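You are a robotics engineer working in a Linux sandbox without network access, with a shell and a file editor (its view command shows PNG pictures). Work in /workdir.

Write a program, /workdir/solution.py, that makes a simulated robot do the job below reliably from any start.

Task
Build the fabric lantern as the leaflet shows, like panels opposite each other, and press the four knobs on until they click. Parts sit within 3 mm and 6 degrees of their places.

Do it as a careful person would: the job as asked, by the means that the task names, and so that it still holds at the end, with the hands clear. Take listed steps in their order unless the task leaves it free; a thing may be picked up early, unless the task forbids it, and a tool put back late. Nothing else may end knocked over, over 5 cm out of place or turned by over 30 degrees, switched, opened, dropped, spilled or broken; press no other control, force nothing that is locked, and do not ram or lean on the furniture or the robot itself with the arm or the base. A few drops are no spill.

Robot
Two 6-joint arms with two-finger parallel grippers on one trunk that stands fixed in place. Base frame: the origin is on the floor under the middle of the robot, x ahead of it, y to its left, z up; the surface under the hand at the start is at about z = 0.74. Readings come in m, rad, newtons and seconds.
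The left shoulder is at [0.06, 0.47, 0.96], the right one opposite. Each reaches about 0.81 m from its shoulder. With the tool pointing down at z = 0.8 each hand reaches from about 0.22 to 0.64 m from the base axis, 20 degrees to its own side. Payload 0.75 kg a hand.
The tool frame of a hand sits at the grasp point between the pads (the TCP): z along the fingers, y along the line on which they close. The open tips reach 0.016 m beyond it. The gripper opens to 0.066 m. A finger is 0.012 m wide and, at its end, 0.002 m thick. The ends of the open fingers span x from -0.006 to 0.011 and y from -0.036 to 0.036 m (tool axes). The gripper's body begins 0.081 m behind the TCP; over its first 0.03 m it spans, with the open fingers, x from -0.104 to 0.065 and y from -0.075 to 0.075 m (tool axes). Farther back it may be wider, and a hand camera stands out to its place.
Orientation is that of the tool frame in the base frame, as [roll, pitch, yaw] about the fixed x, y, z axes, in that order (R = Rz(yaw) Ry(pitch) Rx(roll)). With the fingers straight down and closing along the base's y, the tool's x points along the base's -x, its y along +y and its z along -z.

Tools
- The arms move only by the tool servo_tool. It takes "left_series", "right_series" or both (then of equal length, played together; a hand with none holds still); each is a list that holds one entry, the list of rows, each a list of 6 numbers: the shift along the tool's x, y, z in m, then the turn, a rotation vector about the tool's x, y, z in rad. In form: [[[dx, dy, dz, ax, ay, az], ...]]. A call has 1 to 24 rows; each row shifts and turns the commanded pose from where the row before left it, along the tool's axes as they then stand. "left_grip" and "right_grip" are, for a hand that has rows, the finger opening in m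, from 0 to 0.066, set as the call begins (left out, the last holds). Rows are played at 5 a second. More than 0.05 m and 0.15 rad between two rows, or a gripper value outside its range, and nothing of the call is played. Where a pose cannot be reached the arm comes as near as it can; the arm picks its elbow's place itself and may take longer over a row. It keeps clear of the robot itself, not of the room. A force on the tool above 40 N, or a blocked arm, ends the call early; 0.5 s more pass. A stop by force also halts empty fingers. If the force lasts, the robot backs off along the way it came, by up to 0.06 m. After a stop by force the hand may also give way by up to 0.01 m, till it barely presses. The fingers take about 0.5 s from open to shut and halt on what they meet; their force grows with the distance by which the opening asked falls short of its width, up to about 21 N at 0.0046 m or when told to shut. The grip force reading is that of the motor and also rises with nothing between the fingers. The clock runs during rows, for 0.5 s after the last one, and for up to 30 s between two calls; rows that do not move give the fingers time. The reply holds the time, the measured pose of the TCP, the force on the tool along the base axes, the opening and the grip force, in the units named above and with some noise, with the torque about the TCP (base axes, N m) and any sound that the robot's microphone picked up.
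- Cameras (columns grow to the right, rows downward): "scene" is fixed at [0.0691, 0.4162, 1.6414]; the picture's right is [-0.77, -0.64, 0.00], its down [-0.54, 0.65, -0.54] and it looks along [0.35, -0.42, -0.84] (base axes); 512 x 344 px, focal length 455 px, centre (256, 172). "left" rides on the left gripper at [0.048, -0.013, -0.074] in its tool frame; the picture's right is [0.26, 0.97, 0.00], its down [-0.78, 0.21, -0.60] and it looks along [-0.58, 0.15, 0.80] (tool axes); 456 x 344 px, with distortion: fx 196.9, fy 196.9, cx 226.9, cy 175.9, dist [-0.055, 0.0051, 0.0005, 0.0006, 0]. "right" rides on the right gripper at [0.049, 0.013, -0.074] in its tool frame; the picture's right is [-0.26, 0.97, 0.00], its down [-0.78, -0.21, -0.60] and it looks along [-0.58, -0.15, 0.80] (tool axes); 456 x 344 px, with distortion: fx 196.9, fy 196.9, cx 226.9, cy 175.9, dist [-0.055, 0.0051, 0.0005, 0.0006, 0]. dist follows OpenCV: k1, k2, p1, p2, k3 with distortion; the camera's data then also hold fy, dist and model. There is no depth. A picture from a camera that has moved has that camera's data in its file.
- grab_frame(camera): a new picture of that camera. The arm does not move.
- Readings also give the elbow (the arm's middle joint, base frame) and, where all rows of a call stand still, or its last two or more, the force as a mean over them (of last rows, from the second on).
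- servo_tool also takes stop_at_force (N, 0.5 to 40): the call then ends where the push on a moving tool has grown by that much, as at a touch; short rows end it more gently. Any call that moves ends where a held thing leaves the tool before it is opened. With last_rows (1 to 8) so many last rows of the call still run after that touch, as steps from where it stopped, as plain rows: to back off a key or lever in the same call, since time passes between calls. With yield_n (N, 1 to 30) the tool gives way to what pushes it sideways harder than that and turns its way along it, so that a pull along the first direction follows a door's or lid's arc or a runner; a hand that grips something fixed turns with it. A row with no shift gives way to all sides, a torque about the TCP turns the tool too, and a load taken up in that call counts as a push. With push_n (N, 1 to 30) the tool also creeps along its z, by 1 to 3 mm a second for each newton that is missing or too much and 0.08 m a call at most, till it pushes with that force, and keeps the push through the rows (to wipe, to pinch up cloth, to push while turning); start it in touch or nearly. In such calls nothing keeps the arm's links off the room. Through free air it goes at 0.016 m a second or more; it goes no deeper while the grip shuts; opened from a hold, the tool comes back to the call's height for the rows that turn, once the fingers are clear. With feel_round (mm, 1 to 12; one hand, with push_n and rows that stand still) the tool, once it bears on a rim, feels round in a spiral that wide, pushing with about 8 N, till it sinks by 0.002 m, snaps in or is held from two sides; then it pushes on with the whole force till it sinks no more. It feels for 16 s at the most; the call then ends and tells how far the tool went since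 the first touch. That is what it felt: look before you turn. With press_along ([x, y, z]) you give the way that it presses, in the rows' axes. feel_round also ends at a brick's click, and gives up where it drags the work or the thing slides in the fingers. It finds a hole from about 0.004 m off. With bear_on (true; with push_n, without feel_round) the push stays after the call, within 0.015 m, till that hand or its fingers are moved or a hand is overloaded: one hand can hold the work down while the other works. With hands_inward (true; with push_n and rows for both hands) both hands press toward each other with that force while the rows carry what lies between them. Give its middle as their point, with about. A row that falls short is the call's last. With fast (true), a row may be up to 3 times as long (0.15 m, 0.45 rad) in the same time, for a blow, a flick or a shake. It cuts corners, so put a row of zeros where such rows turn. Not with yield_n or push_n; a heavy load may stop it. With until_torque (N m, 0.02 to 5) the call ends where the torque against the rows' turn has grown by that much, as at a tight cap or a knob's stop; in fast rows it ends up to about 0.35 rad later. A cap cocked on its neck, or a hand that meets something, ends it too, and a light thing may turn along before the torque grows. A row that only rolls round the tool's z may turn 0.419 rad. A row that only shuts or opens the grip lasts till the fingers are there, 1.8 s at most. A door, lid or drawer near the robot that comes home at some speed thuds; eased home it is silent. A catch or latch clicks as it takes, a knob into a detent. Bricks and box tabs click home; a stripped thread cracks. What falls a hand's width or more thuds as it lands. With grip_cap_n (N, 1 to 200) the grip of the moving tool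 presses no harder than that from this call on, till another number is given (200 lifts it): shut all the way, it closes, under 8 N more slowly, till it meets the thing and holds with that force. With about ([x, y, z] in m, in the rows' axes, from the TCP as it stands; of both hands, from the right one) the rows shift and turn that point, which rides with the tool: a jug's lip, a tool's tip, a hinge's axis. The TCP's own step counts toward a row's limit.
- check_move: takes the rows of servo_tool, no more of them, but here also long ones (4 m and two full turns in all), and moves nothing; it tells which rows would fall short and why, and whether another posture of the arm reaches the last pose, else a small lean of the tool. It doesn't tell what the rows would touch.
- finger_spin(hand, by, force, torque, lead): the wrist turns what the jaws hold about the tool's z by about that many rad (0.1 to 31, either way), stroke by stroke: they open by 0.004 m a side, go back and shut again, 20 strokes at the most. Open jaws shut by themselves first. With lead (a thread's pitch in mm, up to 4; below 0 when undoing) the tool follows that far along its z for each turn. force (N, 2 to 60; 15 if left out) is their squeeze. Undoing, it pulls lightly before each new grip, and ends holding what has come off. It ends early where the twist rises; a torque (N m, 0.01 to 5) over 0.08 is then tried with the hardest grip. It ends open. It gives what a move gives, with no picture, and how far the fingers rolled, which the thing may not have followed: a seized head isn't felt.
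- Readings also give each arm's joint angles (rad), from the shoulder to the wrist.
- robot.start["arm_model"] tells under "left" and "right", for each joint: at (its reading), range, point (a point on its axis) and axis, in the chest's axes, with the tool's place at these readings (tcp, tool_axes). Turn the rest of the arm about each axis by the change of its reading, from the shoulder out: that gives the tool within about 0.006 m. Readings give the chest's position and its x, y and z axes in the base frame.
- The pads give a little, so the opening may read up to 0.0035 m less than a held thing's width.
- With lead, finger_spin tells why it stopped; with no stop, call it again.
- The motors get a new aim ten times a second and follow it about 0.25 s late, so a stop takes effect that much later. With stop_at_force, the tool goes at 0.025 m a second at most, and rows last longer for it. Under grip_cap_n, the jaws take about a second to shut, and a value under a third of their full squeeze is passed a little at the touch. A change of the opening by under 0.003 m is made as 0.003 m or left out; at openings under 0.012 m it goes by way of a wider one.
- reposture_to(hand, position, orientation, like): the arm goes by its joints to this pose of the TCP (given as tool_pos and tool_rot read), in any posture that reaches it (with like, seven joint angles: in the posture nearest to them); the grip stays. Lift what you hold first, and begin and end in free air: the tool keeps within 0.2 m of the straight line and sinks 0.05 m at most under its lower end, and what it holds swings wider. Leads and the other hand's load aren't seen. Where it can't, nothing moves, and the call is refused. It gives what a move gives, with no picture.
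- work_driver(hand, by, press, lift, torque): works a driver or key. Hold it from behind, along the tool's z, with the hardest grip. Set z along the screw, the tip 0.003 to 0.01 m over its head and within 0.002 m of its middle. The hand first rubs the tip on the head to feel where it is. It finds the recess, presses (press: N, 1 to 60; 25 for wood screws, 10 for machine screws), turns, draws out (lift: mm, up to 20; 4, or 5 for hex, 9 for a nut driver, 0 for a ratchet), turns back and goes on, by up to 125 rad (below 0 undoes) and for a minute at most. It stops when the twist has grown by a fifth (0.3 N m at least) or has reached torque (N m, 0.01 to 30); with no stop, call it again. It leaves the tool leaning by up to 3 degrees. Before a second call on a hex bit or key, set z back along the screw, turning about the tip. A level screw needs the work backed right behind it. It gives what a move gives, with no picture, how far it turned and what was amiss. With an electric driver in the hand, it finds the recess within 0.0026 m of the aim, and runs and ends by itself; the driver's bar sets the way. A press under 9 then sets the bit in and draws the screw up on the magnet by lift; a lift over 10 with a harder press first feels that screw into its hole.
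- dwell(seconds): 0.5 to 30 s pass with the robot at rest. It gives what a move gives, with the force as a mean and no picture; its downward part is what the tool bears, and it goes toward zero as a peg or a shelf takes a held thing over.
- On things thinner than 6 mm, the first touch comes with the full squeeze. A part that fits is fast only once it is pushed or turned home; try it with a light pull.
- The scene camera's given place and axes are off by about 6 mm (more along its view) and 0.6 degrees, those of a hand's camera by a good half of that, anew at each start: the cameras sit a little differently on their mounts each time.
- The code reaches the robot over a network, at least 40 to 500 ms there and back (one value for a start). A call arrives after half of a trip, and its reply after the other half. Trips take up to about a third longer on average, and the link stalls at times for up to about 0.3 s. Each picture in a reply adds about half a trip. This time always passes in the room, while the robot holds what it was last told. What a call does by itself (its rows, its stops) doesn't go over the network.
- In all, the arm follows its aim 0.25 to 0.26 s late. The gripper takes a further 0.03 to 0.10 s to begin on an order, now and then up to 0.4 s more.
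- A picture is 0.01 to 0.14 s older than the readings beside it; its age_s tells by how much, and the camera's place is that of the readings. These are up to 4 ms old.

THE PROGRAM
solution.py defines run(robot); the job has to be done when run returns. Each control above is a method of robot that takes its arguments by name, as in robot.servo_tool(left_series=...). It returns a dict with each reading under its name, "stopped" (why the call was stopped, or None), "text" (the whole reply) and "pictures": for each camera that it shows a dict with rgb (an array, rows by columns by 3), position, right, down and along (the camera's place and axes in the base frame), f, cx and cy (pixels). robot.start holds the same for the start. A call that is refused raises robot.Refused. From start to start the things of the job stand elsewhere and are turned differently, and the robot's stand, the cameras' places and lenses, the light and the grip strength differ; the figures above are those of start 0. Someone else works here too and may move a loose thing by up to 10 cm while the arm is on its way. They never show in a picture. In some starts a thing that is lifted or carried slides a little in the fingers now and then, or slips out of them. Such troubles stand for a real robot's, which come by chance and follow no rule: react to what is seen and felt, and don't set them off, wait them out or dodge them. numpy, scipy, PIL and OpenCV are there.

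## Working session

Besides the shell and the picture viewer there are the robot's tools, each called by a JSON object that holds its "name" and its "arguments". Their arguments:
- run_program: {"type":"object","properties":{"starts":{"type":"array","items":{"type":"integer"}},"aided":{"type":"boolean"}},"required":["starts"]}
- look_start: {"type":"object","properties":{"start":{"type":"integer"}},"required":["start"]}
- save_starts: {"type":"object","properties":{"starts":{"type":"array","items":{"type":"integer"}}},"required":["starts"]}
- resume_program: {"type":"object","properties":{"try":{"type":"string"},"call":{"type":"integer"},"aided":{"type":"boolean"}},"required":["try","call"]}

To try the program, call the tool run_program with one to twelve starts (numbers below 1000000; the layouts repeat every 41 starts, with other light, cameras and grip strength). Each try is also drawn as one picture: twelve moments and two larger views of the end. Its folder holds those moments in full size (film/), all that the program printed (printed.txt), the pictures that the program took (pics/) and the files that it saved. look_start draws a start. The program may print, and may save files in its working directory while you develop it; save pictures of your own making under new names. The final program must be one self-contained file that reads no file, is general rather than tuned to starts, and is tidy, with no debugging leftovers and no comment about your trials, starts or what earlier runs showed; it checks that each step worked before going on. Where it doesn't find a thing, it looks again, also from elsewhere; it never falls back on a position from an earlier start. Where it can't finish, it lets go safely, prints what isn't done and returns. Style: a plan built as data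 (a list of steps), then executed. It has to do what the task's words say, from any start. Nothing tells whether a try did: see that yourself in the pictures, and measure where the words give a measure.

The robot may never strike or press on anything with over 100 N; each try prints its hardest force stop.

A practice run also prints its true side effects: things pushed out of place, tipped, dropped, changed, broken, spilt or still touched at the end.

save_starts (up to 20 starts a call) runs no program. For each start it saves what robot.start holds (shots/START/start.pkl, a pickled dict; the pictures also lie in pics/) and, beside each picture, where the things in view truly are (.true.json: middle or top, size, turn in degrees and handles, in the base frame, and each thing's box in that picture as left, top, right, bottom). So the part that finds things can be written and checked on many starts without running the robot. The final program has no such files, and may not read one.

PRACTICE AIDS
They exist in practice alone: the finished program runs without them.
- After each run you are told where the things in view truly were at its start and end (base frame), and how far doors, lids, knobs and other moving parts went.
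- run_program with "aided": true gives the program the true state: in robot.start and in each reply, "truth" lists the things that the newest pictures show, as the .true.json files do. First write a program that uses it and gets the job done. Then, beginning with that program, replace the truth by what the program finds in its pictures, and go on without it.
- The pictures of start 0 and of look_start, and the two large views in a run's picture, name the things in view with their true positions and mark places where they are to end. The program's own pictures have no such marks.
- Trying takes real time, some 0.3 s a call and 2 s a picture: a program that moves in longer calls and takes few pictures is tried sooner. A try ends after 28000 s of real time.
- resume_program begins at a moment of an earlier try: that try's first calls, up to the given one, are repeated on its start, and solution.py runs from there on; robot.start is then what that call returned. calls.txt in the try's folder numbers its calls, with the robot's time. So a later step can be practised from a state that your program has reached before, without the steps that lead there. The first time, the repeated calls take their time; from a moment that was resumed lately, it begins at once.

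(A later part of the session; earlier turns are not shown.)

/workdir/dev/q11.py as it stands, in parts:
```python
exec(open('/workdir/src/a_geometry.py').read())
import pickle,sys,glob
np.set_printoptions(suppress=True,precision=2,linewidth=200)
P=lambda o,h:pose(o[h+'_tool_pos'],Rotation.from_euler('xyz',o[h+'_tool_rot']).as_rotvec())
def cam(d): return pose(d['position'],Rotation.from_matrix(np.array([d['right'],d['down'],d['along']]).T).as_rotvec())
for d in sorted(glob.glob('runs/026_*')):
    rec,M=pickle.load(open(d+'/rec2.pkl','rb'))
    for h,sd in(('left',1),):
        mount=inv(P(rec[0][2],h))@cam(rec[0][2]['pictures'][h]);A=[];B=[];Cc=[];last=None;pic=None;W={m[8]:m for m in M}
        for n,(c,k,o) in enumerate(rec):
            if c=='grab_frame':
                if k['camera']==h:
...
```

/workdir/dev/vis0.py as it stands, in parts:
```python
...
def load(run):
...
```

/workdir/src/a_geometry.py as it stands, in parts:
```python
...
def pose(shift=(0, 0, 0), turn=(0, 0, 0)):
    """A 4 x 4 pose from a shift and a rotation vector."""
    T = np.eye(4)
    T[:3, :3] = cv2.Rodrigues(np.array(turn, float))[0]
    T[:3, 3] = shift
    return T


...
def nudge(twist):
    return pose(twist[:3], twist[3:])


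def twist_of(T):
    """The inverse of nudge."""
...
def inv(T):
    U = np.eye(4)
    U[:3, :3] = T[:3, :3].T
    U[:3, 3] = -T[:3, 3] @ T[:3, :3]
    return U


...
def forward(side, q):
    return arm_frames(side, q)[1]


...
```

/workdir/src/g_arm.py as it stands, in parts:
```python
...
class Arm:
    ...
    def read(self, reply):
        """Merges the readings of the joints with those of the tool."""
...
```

```bash
cd /workdir && cat dev/rig1.py && OMP_NUM_THREADS=1 python dev/q11.py
```

```text
TR=[];RG=np.random.default_rng(5)
_ins=Builder.insert
def rig(self,thing,host,local,handling):
    if thing.kind is not POST or host.kind is not BASE: return _ins(self,thing,host,local,handling)
    D['ins']=thing,host,local;arm=thing.holder;hits=[]
    hand_at=lambda h,spot=(0,0):host.pose@local@pose(np.append(spot,h)*MM)@inv(thing.local)
    off=lambda:twist_of(inv(host.pose@local)@thing.pose)/MM
    def look(slide):
        host.loosen(*host.play(0.2+0.2*slide,0.002));self.look_at_load(arm,slide,watcher)
    watcher=self.post_watcher(arm,host.pose@local,handling,False);look(2)
    for trial in range(24):
        if self.hardship(thing,host.pose@local)==np.inf: raise Trouble('slid')
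        spot=RG.uniform(-1.7,1.7,2) if trial<10 else np.mean(hits,0) if hits else RG.normal(0,1.5,2)
        arm.settle(hand_at(18.5,spot),thing.local,DOWN,(1.2 if trial<10 else .7)*MM);look(.1)
        r=dict(n=D['n'],arm=arm.name,q=arm.q,frame=host.pose@local,local=thing.local,before=off(),watch=watcher and watcher.camera.pose,cam=arm.camera.pose)
        T=arm.hand.pose;gap_=off()[2]-16;at=lambda d:up(-(gap_+d)*MM)@T
        arm.drive([arm.solve(at(4))],1,0);r['peck']=off();r['mode']=None
        if off()[2]>13.5:
            r['mode']=('twist','circle')[trial%2];P=at(4)@thing.local
            if r['mode']=='twist': arm.drive([arm.solve(P@turn_z(a)@inv(thing.local)) for a in(.09,-.09,.09,-.09,0)],.5,0)
            else:
                out=unit((P[:3,3]-shoulder(arm.side))*[1,1,0]);tan=np.cross(out,DOWN)
                arm.drive([arm.solve(pose(MM*(a*out+b*tan))@at(4)) for a,b in((-1.5,6),(1.5,6),(1.5,-6),(-2,-6),(-2,6),(0,0))],.5,0)
            r['dither']=off()
        ok=False
        if off()[2]<13.8:
            arm.drive([arm.solve(at(9))],.1,0);r['deep']=off();ok=off()[2]<16-5.4
        r['ok']=ok;TR.append(r);pickle.dump(TR,open('tr.pkl','wb'))
        log('TRIAL',trial,r['before'],r['mode'],[round(16-r[k][2],1) for k in('peck','dither','deep') if k in r],ok)
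        if ok: hits.append(r['before'][:2])
        if ok and trial>=9: break
        arm.aim(at(-10),thing.local,touching=True);look(1.5);r['local2']=thing.local;r['frame2']=host.pose@local
    else: raise Trouble('did not enter')
    arm.aim(hand_at(-1.5,hits[-1]),thing.local,touching=True)
    return watcher
Builder.insert=rig
PLAN[:]=PLAN[:9]+PLAN[-1:];ATTEMPTS=2
_start1 creep [ 2.37 -1.47  4.59 -1.14  4.23  0.76] tool [1.02 1.11 0.41] idle-pic [-0.72 -0.74  0.06 -0.2   1.62  0.15]
start10 creep [ 0.76 -1.9   5.52 -0.28  3.26 -0.36] tool [0.69 0.56 0.33] idle-pic [-0.73 -0.29 -0.19  0.37 -0.91 -1.39]
start12 creep [ 1.48 -1.84  6.05 -0.18  2.2   0.47] tool [1.15 0.98 0.5 ] idle-pic [-2.32  0.2   0.23 -0.98 -1.36  0.55]
start15 creep [ 0.46 -1.96  5.03  0.84  0.87  0.03] tool [1.11 0.6  0.22] idle-pic [-1.64  0.09  0.31  0.78 -4.54 -1.24]
_start5 creep [-0.38  3.48 -4.48  1.25 -2.12 -1.3 ] tool [-0.    0.7   0.47] idle-pic [-0.24 -0.88 -0.15  1.88 -0.73 -1.49]
_start7 creep [ 1.18  4.47 -6.51  0.18 -3.42 -0.92] tool [-0.5   0.62  0.68] idle-pic [ 0.73 -0.81 -0.13  0.12 -0.35 -1.16]
_start8 creep [ 0.8  -3.17  5.39  0.74 -1.52  0.68] tool [ 0.92 -1.28 -0.08] idle-pic [-0.3   1.22  0.73 -3.3  -2.18  0.74]
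```

```bash
cd /workdir && cat src/a_geometry.py | sed -n 1,166p
```

```text
"""Builds the fabric lantern with two soft arms and their hand cameras.

Every picture is matched against solid models of the parts. One Kalman filter holds the poses of the
parts together with the errors of the arms and cameras, so looking at the work also calibrates the robot.
The job itself is the list PLAN at the end of this file. Shapes are given in mm, all else in m and rad.
"""
import functools
import itertools
from collections import namedtuple

import cv2
import numpy as np
from numpy.linalg import norm
from scipy.optimize import linear_sum_assignment
from scipy.sparse.csgraph import dijkstra
from scipy.spatial import ConvexHull
from scipy.spatial.distance import cdist
from scipy.spatial.transform import Rotation

MM = 0.001
TABLE = 0.74
QUARTER = np.pi / 2
DOWN = np.array([0, 0, -1.0])
RANDOM = np.random.default_rng(0)


class Trouble(Exception):
    """An action did not work out; the step may be tried again."""


# ---------------------------------------------------------------------------------------------- geometry

def pose(shift=(0, 0, 0), turn=(0, 0, 0)):
    """A 4 x 4 pose from a shift and a rotation vector."""
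    T = np.eye(4)
    T[:3, :3] = cv2.Rodrigues(np.array(turn, float))[0]
    T[:3, 3] = shift
    return T


def turn_x(angle):
    return pose(turn=(angle, 0, 0))


def turn_y(angle):
    return pose(turn=(0, angle, 0))


def turn_z(angle):
    return pose(turn=(0, 0, angle))


def up(height):
    return pose((0, 0, height))


def nudge(twist):
    return pose(twist[:3], twist[3:])


def twist_of(T):
    """The inverse of nudge."""
    if np.trace(T) > 3.9999:
        turn = np.array([T[2, 1] - T[1, 2], T[0, 2] - T[2, 0], T[1, 0] - T[0, 1]]) / 2
    else:
        turn = cv2.Rodrigues(T[:3, :3])[0].ravel()
    return np.concatenate([T[:3, 3], turn])


def inv(T):
    U = np.eye(4)
    U[:3, :3] = T[:3, :3].T
    U[:3, 3] = -T[:3, 3] @ T[:3, :3]
    return U


def apply(T, points):
    return np.asarray(points) @ T[:3, :3].T + T[:3, 3]


def adjoint(T):
    """Carries a twist from the frame T into the frame that T is given in."""
    x, y, z = T[:3, 3]
    A = np.zeros((6, 6))
    A[:3, :3] = A[3:, 3:] = T[:3, :3]
    A[:3, 3:] = np.array([[0, -z, y], [z, 0, -x], [-y, x, 0]]) @ T[:3, :3]
    return A


def unit(v):
    return v / np.maximum(norm(v, axis=-1, keepdims=True), 1e-12)


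def between(A, B, share):
    return A @ nudge(share * twist_of(inv(A) @ B))


def heading(T):
    return np.arctan2(T[1, 0] - T[0, 1], T[0, 0] + T[1, 1])


def tilt(T):
    return np.arccos(np.clip(T[2, 2], -1, 1))


def on_table(x, y, yaw=0.0):
    return pose((x, y, TABLE), (0, 0, yaw))


# -------------------------------------------------------------------------------------------- kinematics

UPPER_ARM, FOREARM, HAND, ELBOW_BEND = 0.30586, 0.3, 0.1998, 0.19598
JOINT_LOW = np.array([-1.2, -1.2, 0.6, -1.9, 0.2, -2.95])
JOINT_HIGH = np.array([1.7, 1.18, 2.6, 1.9, 2.13, 2.95])
TOOL_DOWN = turn_y(np.pi)


def shoulder(side):
    """side is +1 for the left arm and -1 for the right."""
    return np.array([0.06, 0.47 * side, 0.96])


def arm_frames(side, q, stretch=(0, 0)):
    """The poses of the forearm (at the elbow) and of the tool."""
    upper = pose(shoulder(side), (0, 0, -side * q[0])) @ turn_y(q[1] + ELBOW_BEND)
    fore = upper @ pose((0, 0, UPPER_ARM + stretch[0]), (0, q[2] - ELBOW_BEND, 0))
    wrist = fore @ pose((0, 0, FOREARM + stretch[1]), (0, 0, -side * q[3])) @ turn_y(q[4])
    return fore, wrist @ pose((0, 0, HAND), (0, 0, -side * q[5]))


def forward(side, q):
    return arm_frames(side, q)[1]


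def inverse(side, T, stretch=(0, 0)):
    """The joint angles for a tool pose; the elbow is straight where the pose is too far away."""
    upper, fore = UPPER_ARM + stretch[0], FOREARM + stretch[1]
    wrist = T[:3, 3] - HAND * T[:3, 2] - shoulder(side)
    span = np.clip(norm(wrist), 0.05, upper + fore - 1e-6)
    swing = np.arctan2(wrist[1], wrist[0])
    lean = np.arccos(unit(wrist)[2]) - np.arccos((upper**2 + span**2 - fore**2) / (2 * upper * span))
    bend = np.arccos((span**2 - upper**2 - fore**2) / (2 * upper * fore))
    M = turn_y(-lean - bend) @ turn_z(-swing) @ T
    return np.array([-side * swing, lean - ELBOW_BEND, bend + ELBOW_BEND, -side * np.arctan2(M[1, 2], M[0, 2]),
                     tilt(M), -side * np.arctan2(M[2, 1], -M[2, 0])])


def within_limits(q):
    return np.all(q > JOINT_LOW) and np.all(q < JOINT_HIGH)


def derivative(function, x):
    """The twists, in its own frame, by which the pose function(x) moves with each entry of x."""
    back = inv(function(x))
    return np.array([twist_of(back @ function(x + step)) for step in 1e-6 * np.eye(len(x))]).T * 1e6


def gravity_load(side, q):
    """Roughly the torque of the arm's own weight on each joint."""
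    pitch = q[1] + q[2]
    hand = 0.7 * (np.sin(pitch) * np.cos(q[4]) + np.cos(pitch) * np.sin(q[4]) * np.cos(q[3]))
    elbow = 3.3 * np.sin(pitch) + hand
    roll = -0.7 * np.sin(pitch) * np.sin(q[4]) * np.sin(q[3])
    wrist = 0.7 * (np.cos(pitch) * np.sin(q[4]) + np.sin(pitch) * np.cos(q[4]) * np.cos(q[3]))
    return np.array([0, 6.0 * np.sin(q[1] + ELBOW_BEND) + elbow, elbow, roll, wrist, 0])
```

```bash
cd /workdir && cat > dev/q12.py <<'E'
exec(open('/workdir/src/a_geometry.py').read())
import pickle,sys,glob
from scipy.optimize import least_squares
np.set_printoptions(suppress=True,precision=2,linewidth=200)
P=lambda o,h:pose(o[h+'_tool_pos'],Rotation.from_euler('xyz',o[h+'_tool_rot']).as_rotvec())
def cam(d): return pose(d['position'],Rotation.from_matrix(np.array([d['right'],d['down'],d['along']]).T).as_rotvec())
for d in sorted(glob.glob('runs/026_*')):
    rec,M=pickle.load(open(d+'/rec2.pkl','rb'))
    for h,sd in(('left',1),('right',-1)):
        pairs=[(cam(rec[0][2]['pictures'][h]),P(rec[0][2],h))];pic=None
        for n,(c,k,o) in enumerate(rec[1:]):
            if c=='grab_frame':
                if k['camera']==h: pic=cam(o['pictures'][h])
            elif (h+'_series' in k and np.abs(k[h+'_series']).max()>0) or k.get('hand')==h: pic=None
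            elif pic is not None: pairs.append((pic,P(o,h)));pic=None
        if len(pairs)<6: continue
        Y0=inv(pairs[0][1])@pairs[0][0];w=np.repeat([1e3,1e3],3)
        def res(x,m):
            x=x*m
            return np.array([twist_of(inv(nudge(x[:6])@T@Y0@nudge(x[6:]))@C)*w for C,T in pairs])
        out=[]
        for m in ([0]*6+[1]*6,[1]*3+[0]*3+[1]*6,[1]*12):
            m=np.array(m);s=least_squares(lambda x:(res(x,m)*[1,1,1,.1,.1,.1]).ravel(),np.zeros(12),loss='soft_l1',f_scale=.3)
            out.append((res(s.x,m).std(0),s.x*m*1e3))
        print(d[-7:],h,len(pairs),*[o[0][:3] for o in out],out[1][1][:3],out[2][0][3:])
E
OMP_NUM_THREADS=1 python dev/q12.py
```

```text
_start1 left 19 [0.59 0.61 0.55] [0.28 0.3  0.25] [0.27 0.26 0.25] [ 0.7  -0.61 -0.92] [1.3  1.09 0.97]
_start1 right 102 [0.4  0.42 0.44] [0.29 0.38 0.3 ] [0.29 0.38 0.3 ] [-0.06 -0.37 -0.42] [1.61 1.17 1.06]
start10 left 18 [0.35 0.41 0.36] [0.23 0.37 0.22] [0.21 0.36 0.21] [ 0.55  0.16 -0.09] [1.8  1.06 1.17]
start10 right 102 [0.44 0.28 0.29] [0.24 0.28 0.24] [0.23 0.27 0.25] [ 0.2  -0.07 -0.6 ] [1.04 0.84 0.88]
start12 left 16 [0.6  0.55 0.91] [0.31 0.24 0.28] [0.31 0.26 0.24] [ 0.88 -0.02 -1.24] [1.17 1.42 2.13]
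start12 right 96 [0.22 0.36 0.39] [0.22 0.37 0.25] [0.23 0.37 0.24] [ 0.37 -0.26 -0.32] [1.15 0.97 0.69]
start15 left 18 [0.37 0.65 0.82] [0.17 0.34 0.37] [0.15 0.28 0.35] [ 0.89  0.2  -0.63] [1.77 0.99 1.02]
start15 right 100 [0.37 0.41 0.45] [0.2  0.43 0.28] [0.2  0.42 0.27] [ 0.43 -0.32 -0.29] [1.55 0.96 0.86]
_start5 left 16 [0.47 0.37 0.4 ] [0.25 0.36 0.3 ] [0.23 0.36 0.3 ] [-0.13 -0.6  -0.66] [0.97 0.67 1.11]
_start5 right 126 [0.3  0.38 0.24] [0.24 0.34 0.21] [0.23 0.33 0.21] [-0.19 -0.28 -0.44] [1.05 0.79 0.7 ]
_start7 left 15 [0.53 0.59 0.43] [0.34 0.4  0.39] [0.36 0.41 0.32] [-0.05 -0.9  -0.62] [1.1  0.97 1.12]
_start7 right 107 [0.25 0.34 0.23] [0.23 0.32 0.2 ] [0.23 0.32 0.2 ] [-0.12 -0.3  -0.02] [0.94 0.64 0.91]
_start8 left 15 [0.55 0.51 0.48] [0.3  0.32 0.27] [0.29 0.31 0.28] [-0.5   0.62 -0.59] [0.96 0.72 1.07]
_start8 right 113 [0.23 0.33 0.3 ] [0.21 0.35 0.28] [0.21 0.32 0.29] [-0.06  0.22 -0.46] [1.07 0.76 0.7 ]
_start9 right 6 [0.51 0.87 0.49] [0.43 0.73 0.39] [0.24 0.55 0.38] [ 1.35 -0.19 -0.65] [4.02 3.64 1.41]
```

```bash
cd /workdir && cat > dev/q13.py <<'E'
exec(open('/workdir/src/a_geometry.py').read())
import pickle,sys,glob
from scipy.optimize import least_squares
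np.set_printoptions(suppress=True,precision=2,linewidth=200)
P=lambda o,h:pose(o[h+'_tool_pos'],Rotation.from_euler('xyz',o[h+'_tool_rot']).as_rotvec())
def cam(d): return pose(d['position'],Rotation.from_matrix(np.array([d['right'],d['down'],d['along']]).T).as_rotvec())
for d in sorted(glob.glob('runs/026_*'))[:6]:
    rec,M=pickle.load(open(d+'/rec2.pkl','rb'))
    for h,sd in(('left',1),('right',-1)):
        F=lambda o:forward(sd,np.delete(o[h+'_joint angles'],2))
        R=[o for c,k,o in rec[1:] if c!='grab_frame' and (h+'_series' in k)]
        T=np.array([P(o,h) for o in R]);Fq=np.array([F(o) for o in R])
        dd=(T-Fq)[:,:3,3]*1e3
        A=np.concatenate([np.tile(np.eye(3),(len(T),1)),Fq[:,:3,:3].reshape(-1,3)],1)
        x=np.linalg.lstsq(A,dd.ravel(),rcond=None)[0]
        pairs=[];pic=None
        for n,(c,k,o) in enumerate(rec[1:]):
            if c=='grab_frame':
                if k['camera']==h: pic=cam(o['pictures'][h])
            elif (h+'_series' in k and np.abs(k[h+'_series']).max()>0) or k.get('hand')==h: pic=None
            elif pic is not None: pairs.append((pic,F(o)));pic=None
        C,G=np.array(pairs).transpose(1,0,2,3);d2=(C-G)[:,:3,3]*1e3
        B=np.concatenate([np.tile(np.eye(3),(len(C),1)),G[:,:3,:3].reshape(-1,3)],1)
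        y=np.linalg.lstsq(B,d2.ravel(),rcond=None)[0]
        print(d[-7:],h,'tool-fk',x,(dd.ravel()-A@x).std().round(2),'cam-fk',y,(d2.ravel()-B@y).std().round(2))
print(rec[0][2].keys())
E
OMP_NUM_THREADS=1 python dev/q13.py
```

```text
_start1 left tool-fk [-0.03 -0.01  0.12 -0.01 -0.04  0.09] 0.34 cam-fk [  0.69  -0.57  -0.75  48.63 -12.8  -73.78] 0.39
_start1 right tool-fk [-0.04  0.07  0.13 -0.1   0.    0.06] 0.28 cam-fk [ -0.01  -0.52  -0.25  48.53  12.88 -73.6 ] 0.35
start10 left tool-fk [-0.01  0.08  0.11 -0.13 -0.02  0.03] 0.32 cam-fk [  0.46   0.17  -0.22  48.41 -12.71 -73.3 ] 0.28
start10 right tool-fk [-0.01 -0.07  0.19 -0.11  0.02  0.17] 0.28 cam-fk [  0.09  -0.1   -0.55  48.62  12.74 -74.02] 0.31
start12 left tool-fk [-0.    0.04  0.02 -0.1  -0.07 -0.01] 0.34 cam-fk [  0.9    0.13  -0.88  48.52 -13.14 -73.83] 0.33
start12 right tool-fk [ 0.01 -0.05 -0.08 -0.06  0.05 -0.13] 0.29 cam-fk [  0.35  -0.32  -0.22  48.67  12.86 -73.67] 0.32
start15 left tool-fk [-0.02 -0.01 -0.12 -0.08  0.02 -0.14] 0.34 cam-fk [  0.81   0.21  -0.58  48.51 -12.92 -73.8 ] 0.43
start15 right tool-fk [-0.01  0.01  0.06 -0.05  0.04 -0.07] 0.3 cam-fk [  0.38  -0.3   -0.06  48.58  12.87 -73.56] 0.38
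_start5 left tool-fk [-0.06  0.03 -0.01 -0.08  0.   -0.  ] 0.34 cam-fk [ -0.21  -0.73  -0.71  48.51 -12.76 -74.  ] 0.38
_start5 right tool-fk [ 0.    0.06 -0.19 -0.03 -0.02 -0.25] 0.28 cam-fk [ -0.24  -0.42  -0.29  48.64  12.87 -73.7 ] 0.27
_start7 left tool-fk [-0.01  0.04 -0.   -0.09  0.02 -0.08] 0.35 cam-fk [  0.26  -0.57  -0.4   48.52 -13.13 -73.45] 0.39
_start7 right tool-fk [-0.03  0.02  0.11 -0.07 -0.12  0.1 ] 0.28 cam-fk [ -0.12  -0.19  -0.48  48.61  12.9  -74.12] 0.29
dict_keys(['stopped', 'text', 't', 'left_tool_pos', 'left_tool_rot', 'left_wrist_force', 'left_torque', 'left_opening', 'left_grasp_force', 'left_joint angles', 'left_elbow', 'right_tool_pos', 'right_tool_rot', 'right_wrist_force', 'right_torque', 'right_opening', 'right_grasp_force', 'right_joint angles', 'right_elbow', 'chest position', 'chest axes', 'truth', 'pictures', 'arm_model'])
```

```bash
cd /workdir && cat src/h_planning.py src/f_world.py
```

```text
# ---------------------------------------------------------------------------------------------- planning

STANDOFF, LIFT = 0.042, 0.03
Handling = namedtuple("Handling", "width opening entry hover grasps")
Carry = namedtuple("Carry", "cost thing arm grasp goal")
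View = namedtuple("View", "value arm q")


class Goal(namedtuple("Goal", "cost local host", defaults=[None])):
    """A place for a thing: in a host's frame, or in the robot's where there is none."""

    @property
    def pose(self):
        return self.host.pose @ self.local if self.host else self.local


def grasps(height, yaws, leans, rolls=(0,), out=0):
    """Hand poses in a thing's frame, each with a cost for its slant. Angles are in degrees here."""
    return [((lean / 25) ** 2 + (roll / 25) ** 2,
             turn_z(np.radians(yaw)) @ pose((0, out * MM, height * MM)) @ turn_x(np.radians(roll))
             @ turn_y(-np.radians(lean)) @ TOOL_DOWN @ inv(GRIP_POINT))
            for yaw, lean, roll in itertools.product(range(0, 360, 360 // yaws), leans, rolls)]


# In mm: the width between the fingers, their opening around it, and the heights above its seat
# at which the part begins to enter and at which it is clear of everything.
HANDLING = {
    BASE: Handling(45, 60, 0, 0, [grasp for out in (-45.5, 45.5)
                                  for grasp in grasps(22, 4, range(-24, 25, 8), range(-18, 19, 9), out)]),
    CUP: Handling(44, 62, 6, 20, grasps(14, 18, range(-30, 41, 10))),
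    CANDLE: Handling(36, 56, 17, 31, grasps(30, 18, range(-30, 51, 10))),
    POST: Handling(18, 34, 16, 30, [(cost + extra, T) for height, extra in ((130, 1.5), (105, 0))
                                    for cost, T in grasps(height, 4, range(-45, 81, 5))]),
    RED_PANEL: Handling(5, 24, 140, 173, grasps(130, 2, range(-35, 36, 5))),
    TOP: Handling(10, 34, 19, 33, grasps(44, 2, range(-24, 25, 6), range(-30, 31, 6))),
    KNOB: Handling(21.6, 40, 6.5, 20.5, grasps(9.5, 18, range(-32, 41, 8))),
}
HANDLING[CREAM_PANEL] = HANDLING[RED_PANEL]
PRESSING = Handling(0, 0, 0, 0, grasps(20.4, 18, range(-18, 19, 6), range(-12, 13, 12)))


def turnings(kind, T):
    """The poses in which a thing looks the same as at T."""
    count = kind.folds or 18
    return [T @ turn_z(2 * np.pi * k / count) for k in range(count)]


def stations(T, rise):
    """The hand's poses around a grasp at T: backed off along the fingers, and raised with the thing."""
    return [T, up(rise) @ T, T @ up(-STANDOFF), T @ up(-STANDOFF / 2), up(rise / 2) @ T]


def strain(q):
    """A cost for postures in which the arm is hard to steer."""
    if not within_limits(q):
        return np.inf
    return 2 * (max(0.95 - q[2], 0) / 0.35) ** 2 + (q[3] / 0.7) ** 2 + (max(0.6 - q[4], 0) / 0.3) ** 2 + (q[5] / 2.5) ** 2


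def by_pose(function):
    """Remembers the results of function(arm, T, rise)."""
    known = {}

    def remembered(arm, T, rise):
        key = arm, rise, (T.round(5) + 0.0).tobytes()
        if key not in known:
            known[key] = function(arm, T, rise)
        return known[key]
    return remembered


def plan_carry(world, thing, goals, hover, slid=False, whim=0.0, handling=None, start=None):
    """The cheapest way for one arm to bring the thing from where it is, or from start, to one of the goals; or None.

    With whim, chance has a say and less room will do, so that a second attempt differs from the first.
    """
    handling, room, lift = handling or HANDLING[thing.kind], Room(world, world.bodies(thing)), 0 if slid else LIFT

    @by_pose
    def awkward(arm, T, rise):
        cost = strain(arm.solve(T))
        return cost if cost == np.inf else max(cost, *(strain(arm.solve(S)) for S in stations(T, rise)[1:3]))

    @by_pose
    def crowded(arm, T, rise):
        spare = np.full(3, MARGIN)
        for S in stations(T, rise):
            spare = np.minimum(spare, arm.spare(room, arm.solve(S), MARGIN, handling.opening * MM))
            if spare.min() < -1.5 * whim * MM:
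                return np.inf
        return 3 * ((1 - spare / MARGIN) ** 2).sum()

    start, options = thing.pose if start is None else start, []
    for arm, (cost, grasp) in itertools.product(world.arms, handling.grasps):
        cost += awkward(arm, start @ grasp, lift) + whim * RANDOM.random()
        if cost < np.inf:
            options += [Carry(cost + goal.cost + awkward(arm, goal.pose @ grasp, hover), thing, arm, grasp, goal)
                        for goal in goals]
    best = Carry(np.inf, *[None] * 4)
    for option in sorted(options, key=lambda carry: carry.cost):
        cost, arm, grasp, goal = option.cost, option.arm, option.grasp, option.goal.pose
        if cost >= best.cost:
            break
        for share in (0, 1, 0.5, 0.25, 0.75) if slid else (0, 1):
            if cost < best.cost:
                cost += crowded(arm, (between(start, goal, share) if share < 1 else goal) @ grasp, hover if share else lift)
        if cost < best.cost:
            best = option._replace(cost=cost)
    return best if best.arm else None


def next_spot(guess, misses):
    """The likeliest place of a hole near the guess, given the places at which it was missed; in mm."""
    spots = guess + list(itertools.product(np.linspace(-4, 4, 33), repeat=2))
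    odds = np.exp(-((spots - guess) ** 2).sum(1) / 4)
    for miss in misses:
        odds *= 1 - 0.7 * np.exp(-((spots - miss) ** 2).sum(1) / 1.5)
    return spots[odds.argmax()]


def plan_view(world, arms, points, worth, distances, bodies=None):
    """The arm and posture that show most of the points; worth(eye) rates each point from a camera's place.

    The bodies stand for the other arm where that is going to move.
    """
    others = {arm: world.bodies(arm.other.hand) + (bodies or arm.other.bodies()) for arm in arms}
    rooms = {arm: Room(world, others[arm], arm.room().floor) for arm in arms}

    def better(best, arm, q):
        if strain(q) > 9:
            return best
        fingers = arm.bodies(q)[0]
        camera = fingers.pose @ arm.camera.local
        values = worth(camera[:3, 3]) / (1 + 0.15 * np.sqrt(abs(q - arm.q) @ LEVERS))
        if values.sum() <= best.value or fingers.pose[0, 3] > 0.57 or camera[0, 3] < 0.15:
            return best
        pixels, shows = in_view(arm.picture, camera, [fingers, *others[arm]], points)
        value = values @ (shows * (0.6 + 0.4 * arm.picture.shows(pixels, 40)))
        return View(value, arm, q) if value > best.value and min(arm.spare(rooms[arm], q, 0.03)) > 0.025 else best

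    best, wanted = View(0, None, None), worth(None)
    for arm in arms:
        best = better(best, arm, arm.q) if bodies else best
        for target in RANDOM.choice(points, 600 if bodies else 150, p=wanted / wanted.sum()):
            best = better(best, arm, view_of(arm, target, RANDOM.uniform(*distances)))
    for _ in range(150 if bodies else 40):
        if best.arm:
            best = better(best, best.arm, best.q + RANDOM.normal(0, 0.025, 6) / LEVERS)
    return best.arm, best.q


def view_of(arm, target, distance):
    """A random posture in which the arm's camera faces the target."""
    outward = target - shoulder(arm.side)
    yaw = np.arctan2(outward[1], outward[0])
    turn = turn_z(yaw + RANDOM.normal(0, 0.6)) @ turn_y(RANDOM.uniform(-1.7, 0.1)) @ TOOL_DOWN
    sight = unit(np.array([RANDOM.normal(0, 0.2), RANDOM.normal(-0.15, 0.2), 1]))
    return arm.solve(pose(target) @ turn @ turn_z(RANDOM.normal(0, 0.7)) @ pose(-apply(arm.camera.local, distance * sight)))


# ------------------------------------------------------------------------------------------------- world

class World:
    """All frames with their joint covariance, and the things that are known to be there."""

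    def __init__(self):
        self.covariance = np.zeros((0, 0))
        self.frames, self.things, self.arms = [], [], []
        self.templates = [Template(kind, np.eye(4)) for kind in KIT]
        self.unseen = np.ones(len(CELLS))
        self.is_table, self.is_paper = np.zeros((2, len(CELLS)), bool)
        self.leaflet, self.brink_votes = CELLS[:0], np.zeros(len(BRINK))
        self.looks = 0

    def allot(self, frame, deviation):
        slot = slice(len(self.covariance), len(self.covariance) + len(deviation))
        self.covariance = np.pad(self.covariance, (0, len(deviation)))
        self.covariance[slot, slot] = np.diag(np.square(deviation))
        self.frames.append(frame)
        return slot

    def fade(self, frame, keep):
        self.covariance[frame.slot] *= keep
        self.covariance[:, frame.slot] *= keep

    def add(self, kind, parent, local, deviation, about=None):
        thing = Thing(self, kind, parent, local, np.zeros(6))
        thing.loosen(deviation, about)
        self.things.append(thing)
        return thing

    def forget(self, thing):
        """Gives a thing up as lost; the search for it will begin around its last place."""
        self.things = [other for other in self.things if not other.rides_on(thing)]
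        self.unseen = np.maximum(self.unseen, 0.1 + np.exp(-(norm((CELLS - thing.middle)[:, :2], axis=1) / 0.13) ** 2))

    def all(self, *kinds):
        return [thing for thing in self.things if thing.kind in kinds]

    def bodies(self, *leave_out):
        return [thing.body for thing in self.things if not any(map(thing.rides_on, leave_out))]

    def relation(self, frame, viewer):
        """The frame's pose as the viewer has it, that pose's slopes by the state, and its covariance."""
        H = adjoint(inv(frame.pose)) @ (frame.motion() - viewer.motion())
        return inv(viewer.pose) @ frame.pose, H, H @ self.covariance @ H.T

    def absorb(self, frame, camera, match):
        """The Kalman update for a measured pose of the frame in the camera."""
        floor = np.diag(np.repeat([0.0005 * norm(match.pose[:3, 3]), 0.001], 3) ** 2)
        information = np.linalg.solve(np.eye(6) + match.information @ floor, match.information)
        total = np.zeros(len(self.covariance))
        for _ in range(3):
            X, H, S = self.relation(frame, camera)
            gain = self.covariance @ H.T @ np.linalg.solve(np.eye(6) + information @ S, information)
            change = gain @ (twist_of(inv(X) @ match.pose) + H @ total) - total
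            total += change
            for each in self.frames:
                each.correct(change[each.slot])
            if abs(change).max() < 0.004:
                break
        self.covariance -= gain @ (H @ self.covariance)
        self.covariance = (self.covariance + self.covariance.T) / 2

    def scene(self, arm, leave_out=None):
        """All that the arm's camera may see."""
        return [t.body for t in self.things if t is not leave_out] + arm.bodies()[:1] + arm.other.bodies()

    def matcher(self, arm, picture, kind, leave_out=None, riders=()):
        back = inv(arm.camera.pose)
        return Matcher(picture, kind, [Body(k, back @ T) for k, T in self.scene(arm, leave_out)], riders)

    def track(self, arm, picture, thing):
        """Measures a known thing anew, or counts a miss where it should show and does not."""
        if thing.kind in PANELS and not thing.identified:
            self.read_fabric(arm, picture, thing)
        X, _, S = self.relation(thing, arm.camera)
        matcher = self.matcher(arm, picture, thing.kind, thing)
        searches = 3 if thing.holder else 1
        match = matcher.fit(X, S, searches)
        if match is None or match.count < 6:
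            return
        if match.quality < 0.8 and not thing.seat:
            play, about = thing.play(6, 0.07)
            A = adjoint(inv(thing.pose) @ about) * play
            wider = matcher.fit(X, S + A @ A.T, searches)
            gain = (wider.quality - match.quality) * min(wider.count, match.count)
            if wider.quality > max(0.75, match.quality + 0.15) and gain > 4 and wider.share > 0.3 and wider.colour > 0.4:
                thing.loosen(play, about)
                match = wider
        if match.quality > 0.6 + 0.2 * (match.share < 0.3) and match.colour > 0.2:
            self.absorb(thing, arm.camera, match)
            thing.seen, thing.sightings, thing.misses = self.looks, thing.sightings + 1, 0
            if thing.kind is POST and not thing.identified:
                self.read_grooves(arm, picture, thing)
        elif match.share > 0.5 and match.colour < 0.35:
            there, _, gone = matcher.likeness(X)
            thing.misses += 2 if gone > there + 0.5 else 0.5 if there < 0.4 else 0.2

    def read_fabric(self, arm, picture, panel):
        panel.clues += fabric_clue(picture, arm.camera.pose, self.scene(arm), panel.pose)
        if abs(panel.clues[0]) > 0.2:
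            panel.kind = RED_PANEL if panel.clues[0] > 0 else CREAM_PANEL
        panel.identified = abs(panel.clues[0]) > 0.9

    def read_grooves(self, arm, picture, post):
        clues = post.clues + groove_clues(picture, arm.camera.pose, self.scene(arm), post.pose)
        turns = max(range(4), key=lambda k: np.roll(clues, -k) @ [1, 1, -1, -1])
        post.rename_sides(turn_z(turns * QUARTER))
        post.clues = np.roll(clues, -turns)
        post.identified = min(post.clues[:2] - post.clues[2:]) > 0

    def unexplained(self, arm, picture):
        """A mask of the pixels that show nothing known."""
        grid = np.dstack(np.meshgrid(*(np.arange(1.5, size, 4) for size in picture.size)))
        near = cast(self.matcher(arm, picture, None).others, picture.rays(grid.reshape(-1, 2)))[0]
        free = cv2.resize(np.uint8(near == 0).reshape(grid.shape[:2]), picture.size, interpolation=cv2.INTER_NEAREST)
        return cv2.erode(free, np.ones((3, 3)))

    def admit(self, arm, picture, kind, T):
        """Adds a thing near the guessed pose if the picture bears it out."""
        deviation = spread(3 + 0.06 * kind.radius / MM, 0.1, 0.001, 0.1 * (kind.folds > 0 or tilt(T) > 0.5))
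        about = pose(apply(T, kind.middle))
        A, H = adjoint(inv(T) @ about) * deviation, adjoint(inv(T)) @ arm.camera.motion()
        matcher = self.matcher(arm, picture, kind, riders=RIDERS.get(kind, ()))
        X = inv(arm.camera.pose) @ T
        S = H @ self.covariance @ H.T + 100 * A @ A.T
        sideways = matcher.slopes(X, np.array([kind.middle] * 2), np.eye(2))
        held = np.vstack([sideways / norm(sideways @ A, axis=1)[:, None], 10 * adjoint(T)[5]])
        S -= S @ held.T @ np.linalg.solve(np.eye(3) + held @ S @ held.T, held @ S)
        match = matcher.fit(X, (S + S.T) / 2)
        least_outline, least_in_all = (0.85, 1.42) if kind in RIDERS else (0.7, 1.6)
        if match is None or match.colour < least_outline or match.share < 0.5:
            return False
        within, around, _ = matcher.likeness(match.pose)
        if within + match.colour < least_in_all or around < 0.65:
            return False
        if any(gap(Body(kind, T), t.body, 0) < -8 * MM or norm(t.middle - about[:3, 3]) < 0.018 for t in self.things):
            return False
        thing = self.add(kind, None, T, 10 * deviation * [1, 1, 0.1, 0.1, 0.1, 0.5], about)
        self.absorb(thing, arm.camera, match)
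        thing.seen, thing.sightings = self.looks, 1
        for rider, local in RIDERS.get(kind, ()):
            lean = [0, 0, 0, 0.05 * (rider in PANELS), 0, 0]
            self.add(rider, thing, local, spread(1.2, 0.3, 0.004, 0.02) + lean)
        return True

    def discover(self, arm, picture):
        free = None
        for template in self.templates:
            missing = KIT.get(template.kind, 4) - len(self.all(template.kind))
            if missing > 0:
                free = self.unexplained(arm, picture) if free is None else free
                for T in template.guesses(picture, arm.camera.pose, free, missing + 2):
                    if missing and self.admit(arm, picture, template.kind, T):
                        missing, free = missing - 1, None

    def observe(self, arm, picture):
        self.looks += 1
        if arm.opening > 15 * MM:
            X, _, S = self.relation(arm.hand, arm.camera)
            match = Matcher(picture, finger_shapes(FINGER_EDGES, arm.opening, False), []).fit(X, S)
            if match and match.colour > 0.4:
                arm.finger_looks += 1
                self.absorb(arm.hand, arm.camera, match._replace(information=match.information / arm.finger_looks))
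        eye = arm.camera.pose[:3, 3]
        for thing in sorted(self.things, key=lambda t: norm(t.middle - eye) / t.kind.radius):
            self.track(arm, picture, thing)
        for thing in self.things:
            built_in = any(part.seat and part.rides_on(thing) for part in self.things)
            in_rack = thing.kind in RIDERS or thing.parent
            patience = min(1 + 2 * thing.sightings, 6) if in_rack else min(thing.sightings, 2)
            if thing.misses >= patience and not built_in and not thing.holder:
                self.forget(thing)
        self.discover(arm, picture)
        self.map_table(arm, picture)

    def map_table(self, arm, picture):
        pixels, shows = in_view(picture, arm.camera.pose, self.scene(arm), BRINK.reshape(-1, 3))
        votes = (sample(picture.cues[GREEN], pixels) - 0.3) * shows / cdist(BRINK.reshape(-1, 3), [arm.camera.pose[:3, 3]])[:, 0] ** 2
        self.brink_votes = 0.95 * self.brink_votes + votes.reshape(len(BRINK), -1).sum(1)
        pixels, shows = in_view(picture, arm.camera.pose, self.scene(arm), CELLS)
        self.unseen *= 1 - shows * sharpness(arm.camera.pose[:3, 3], CELLS)
        self.is_table |= shows & (sample(picture.cues[GREEN], pixels) > 0.8)
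        self.is_paper |= shows & (sample(picture.cues[WHITE], pixels) > 0.7)
        paper = np.uint8(self.is_paper & ~self.is_table & (CELLS[:, 0] > 0.55)).reshape(GRID.shape[:2])
        self.leaflet = GRID[cv2.morphologyEx(paper, cv2.MORPH_OPEN, np.ones((1, 3))) > 0]

    @property
    def table_edge(self):
        """The x at which the table begins."""
        return BRINK[np.cumsum(self.brink_votes - 1e-6).argmin(), 0, 0]


def sharpness(eye, cells):
    """The chance that a small thing on these cells of the table is noticed from the eye."""
    return np.clip(2.2 - 4 * norm(cells - eye, axis=1), 0, 0.75)


class Room:
    """What a moving arm has to keep clear of: bodies, the robot's stand, a floor and the leaning leaflet."""

    def __init__(self, world, bodies, floor=TABLE):
        self.bodies, self.floor, self.leaflet = [*bodies, Body(STAND, on_table(0, 0))], floor, world.leaflet[:, :2]
        self.middles = np.array([apply(T, kind.middle) for kind, T in self.bodies])
        self.radii = np.array([kind.radius for kind, _ in self.bodies])

    def clearance(self, body, enough):
        points = apply(body.pose, body.kind.points)
        enough = min(enough, points[:, 2].min() - self.floor)
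        feet = points[:, :2] - np.outer(points[:, 2] - TABLE, [0.55, 0])
        enough = min(enough, cdist(feet[feet[:, 0] > 0.53], self.leaflet).min(initial=1) - 0.015)
        distances = norm(self.middles - apply(body.pose, body.kind.middle), axis=1) - self.radii - body.kind.radius
        for number in np.flatnonzero(distances < max(enough, 0)):
            enough = gap(body, self.bodies[number], enough)
        return enough
```

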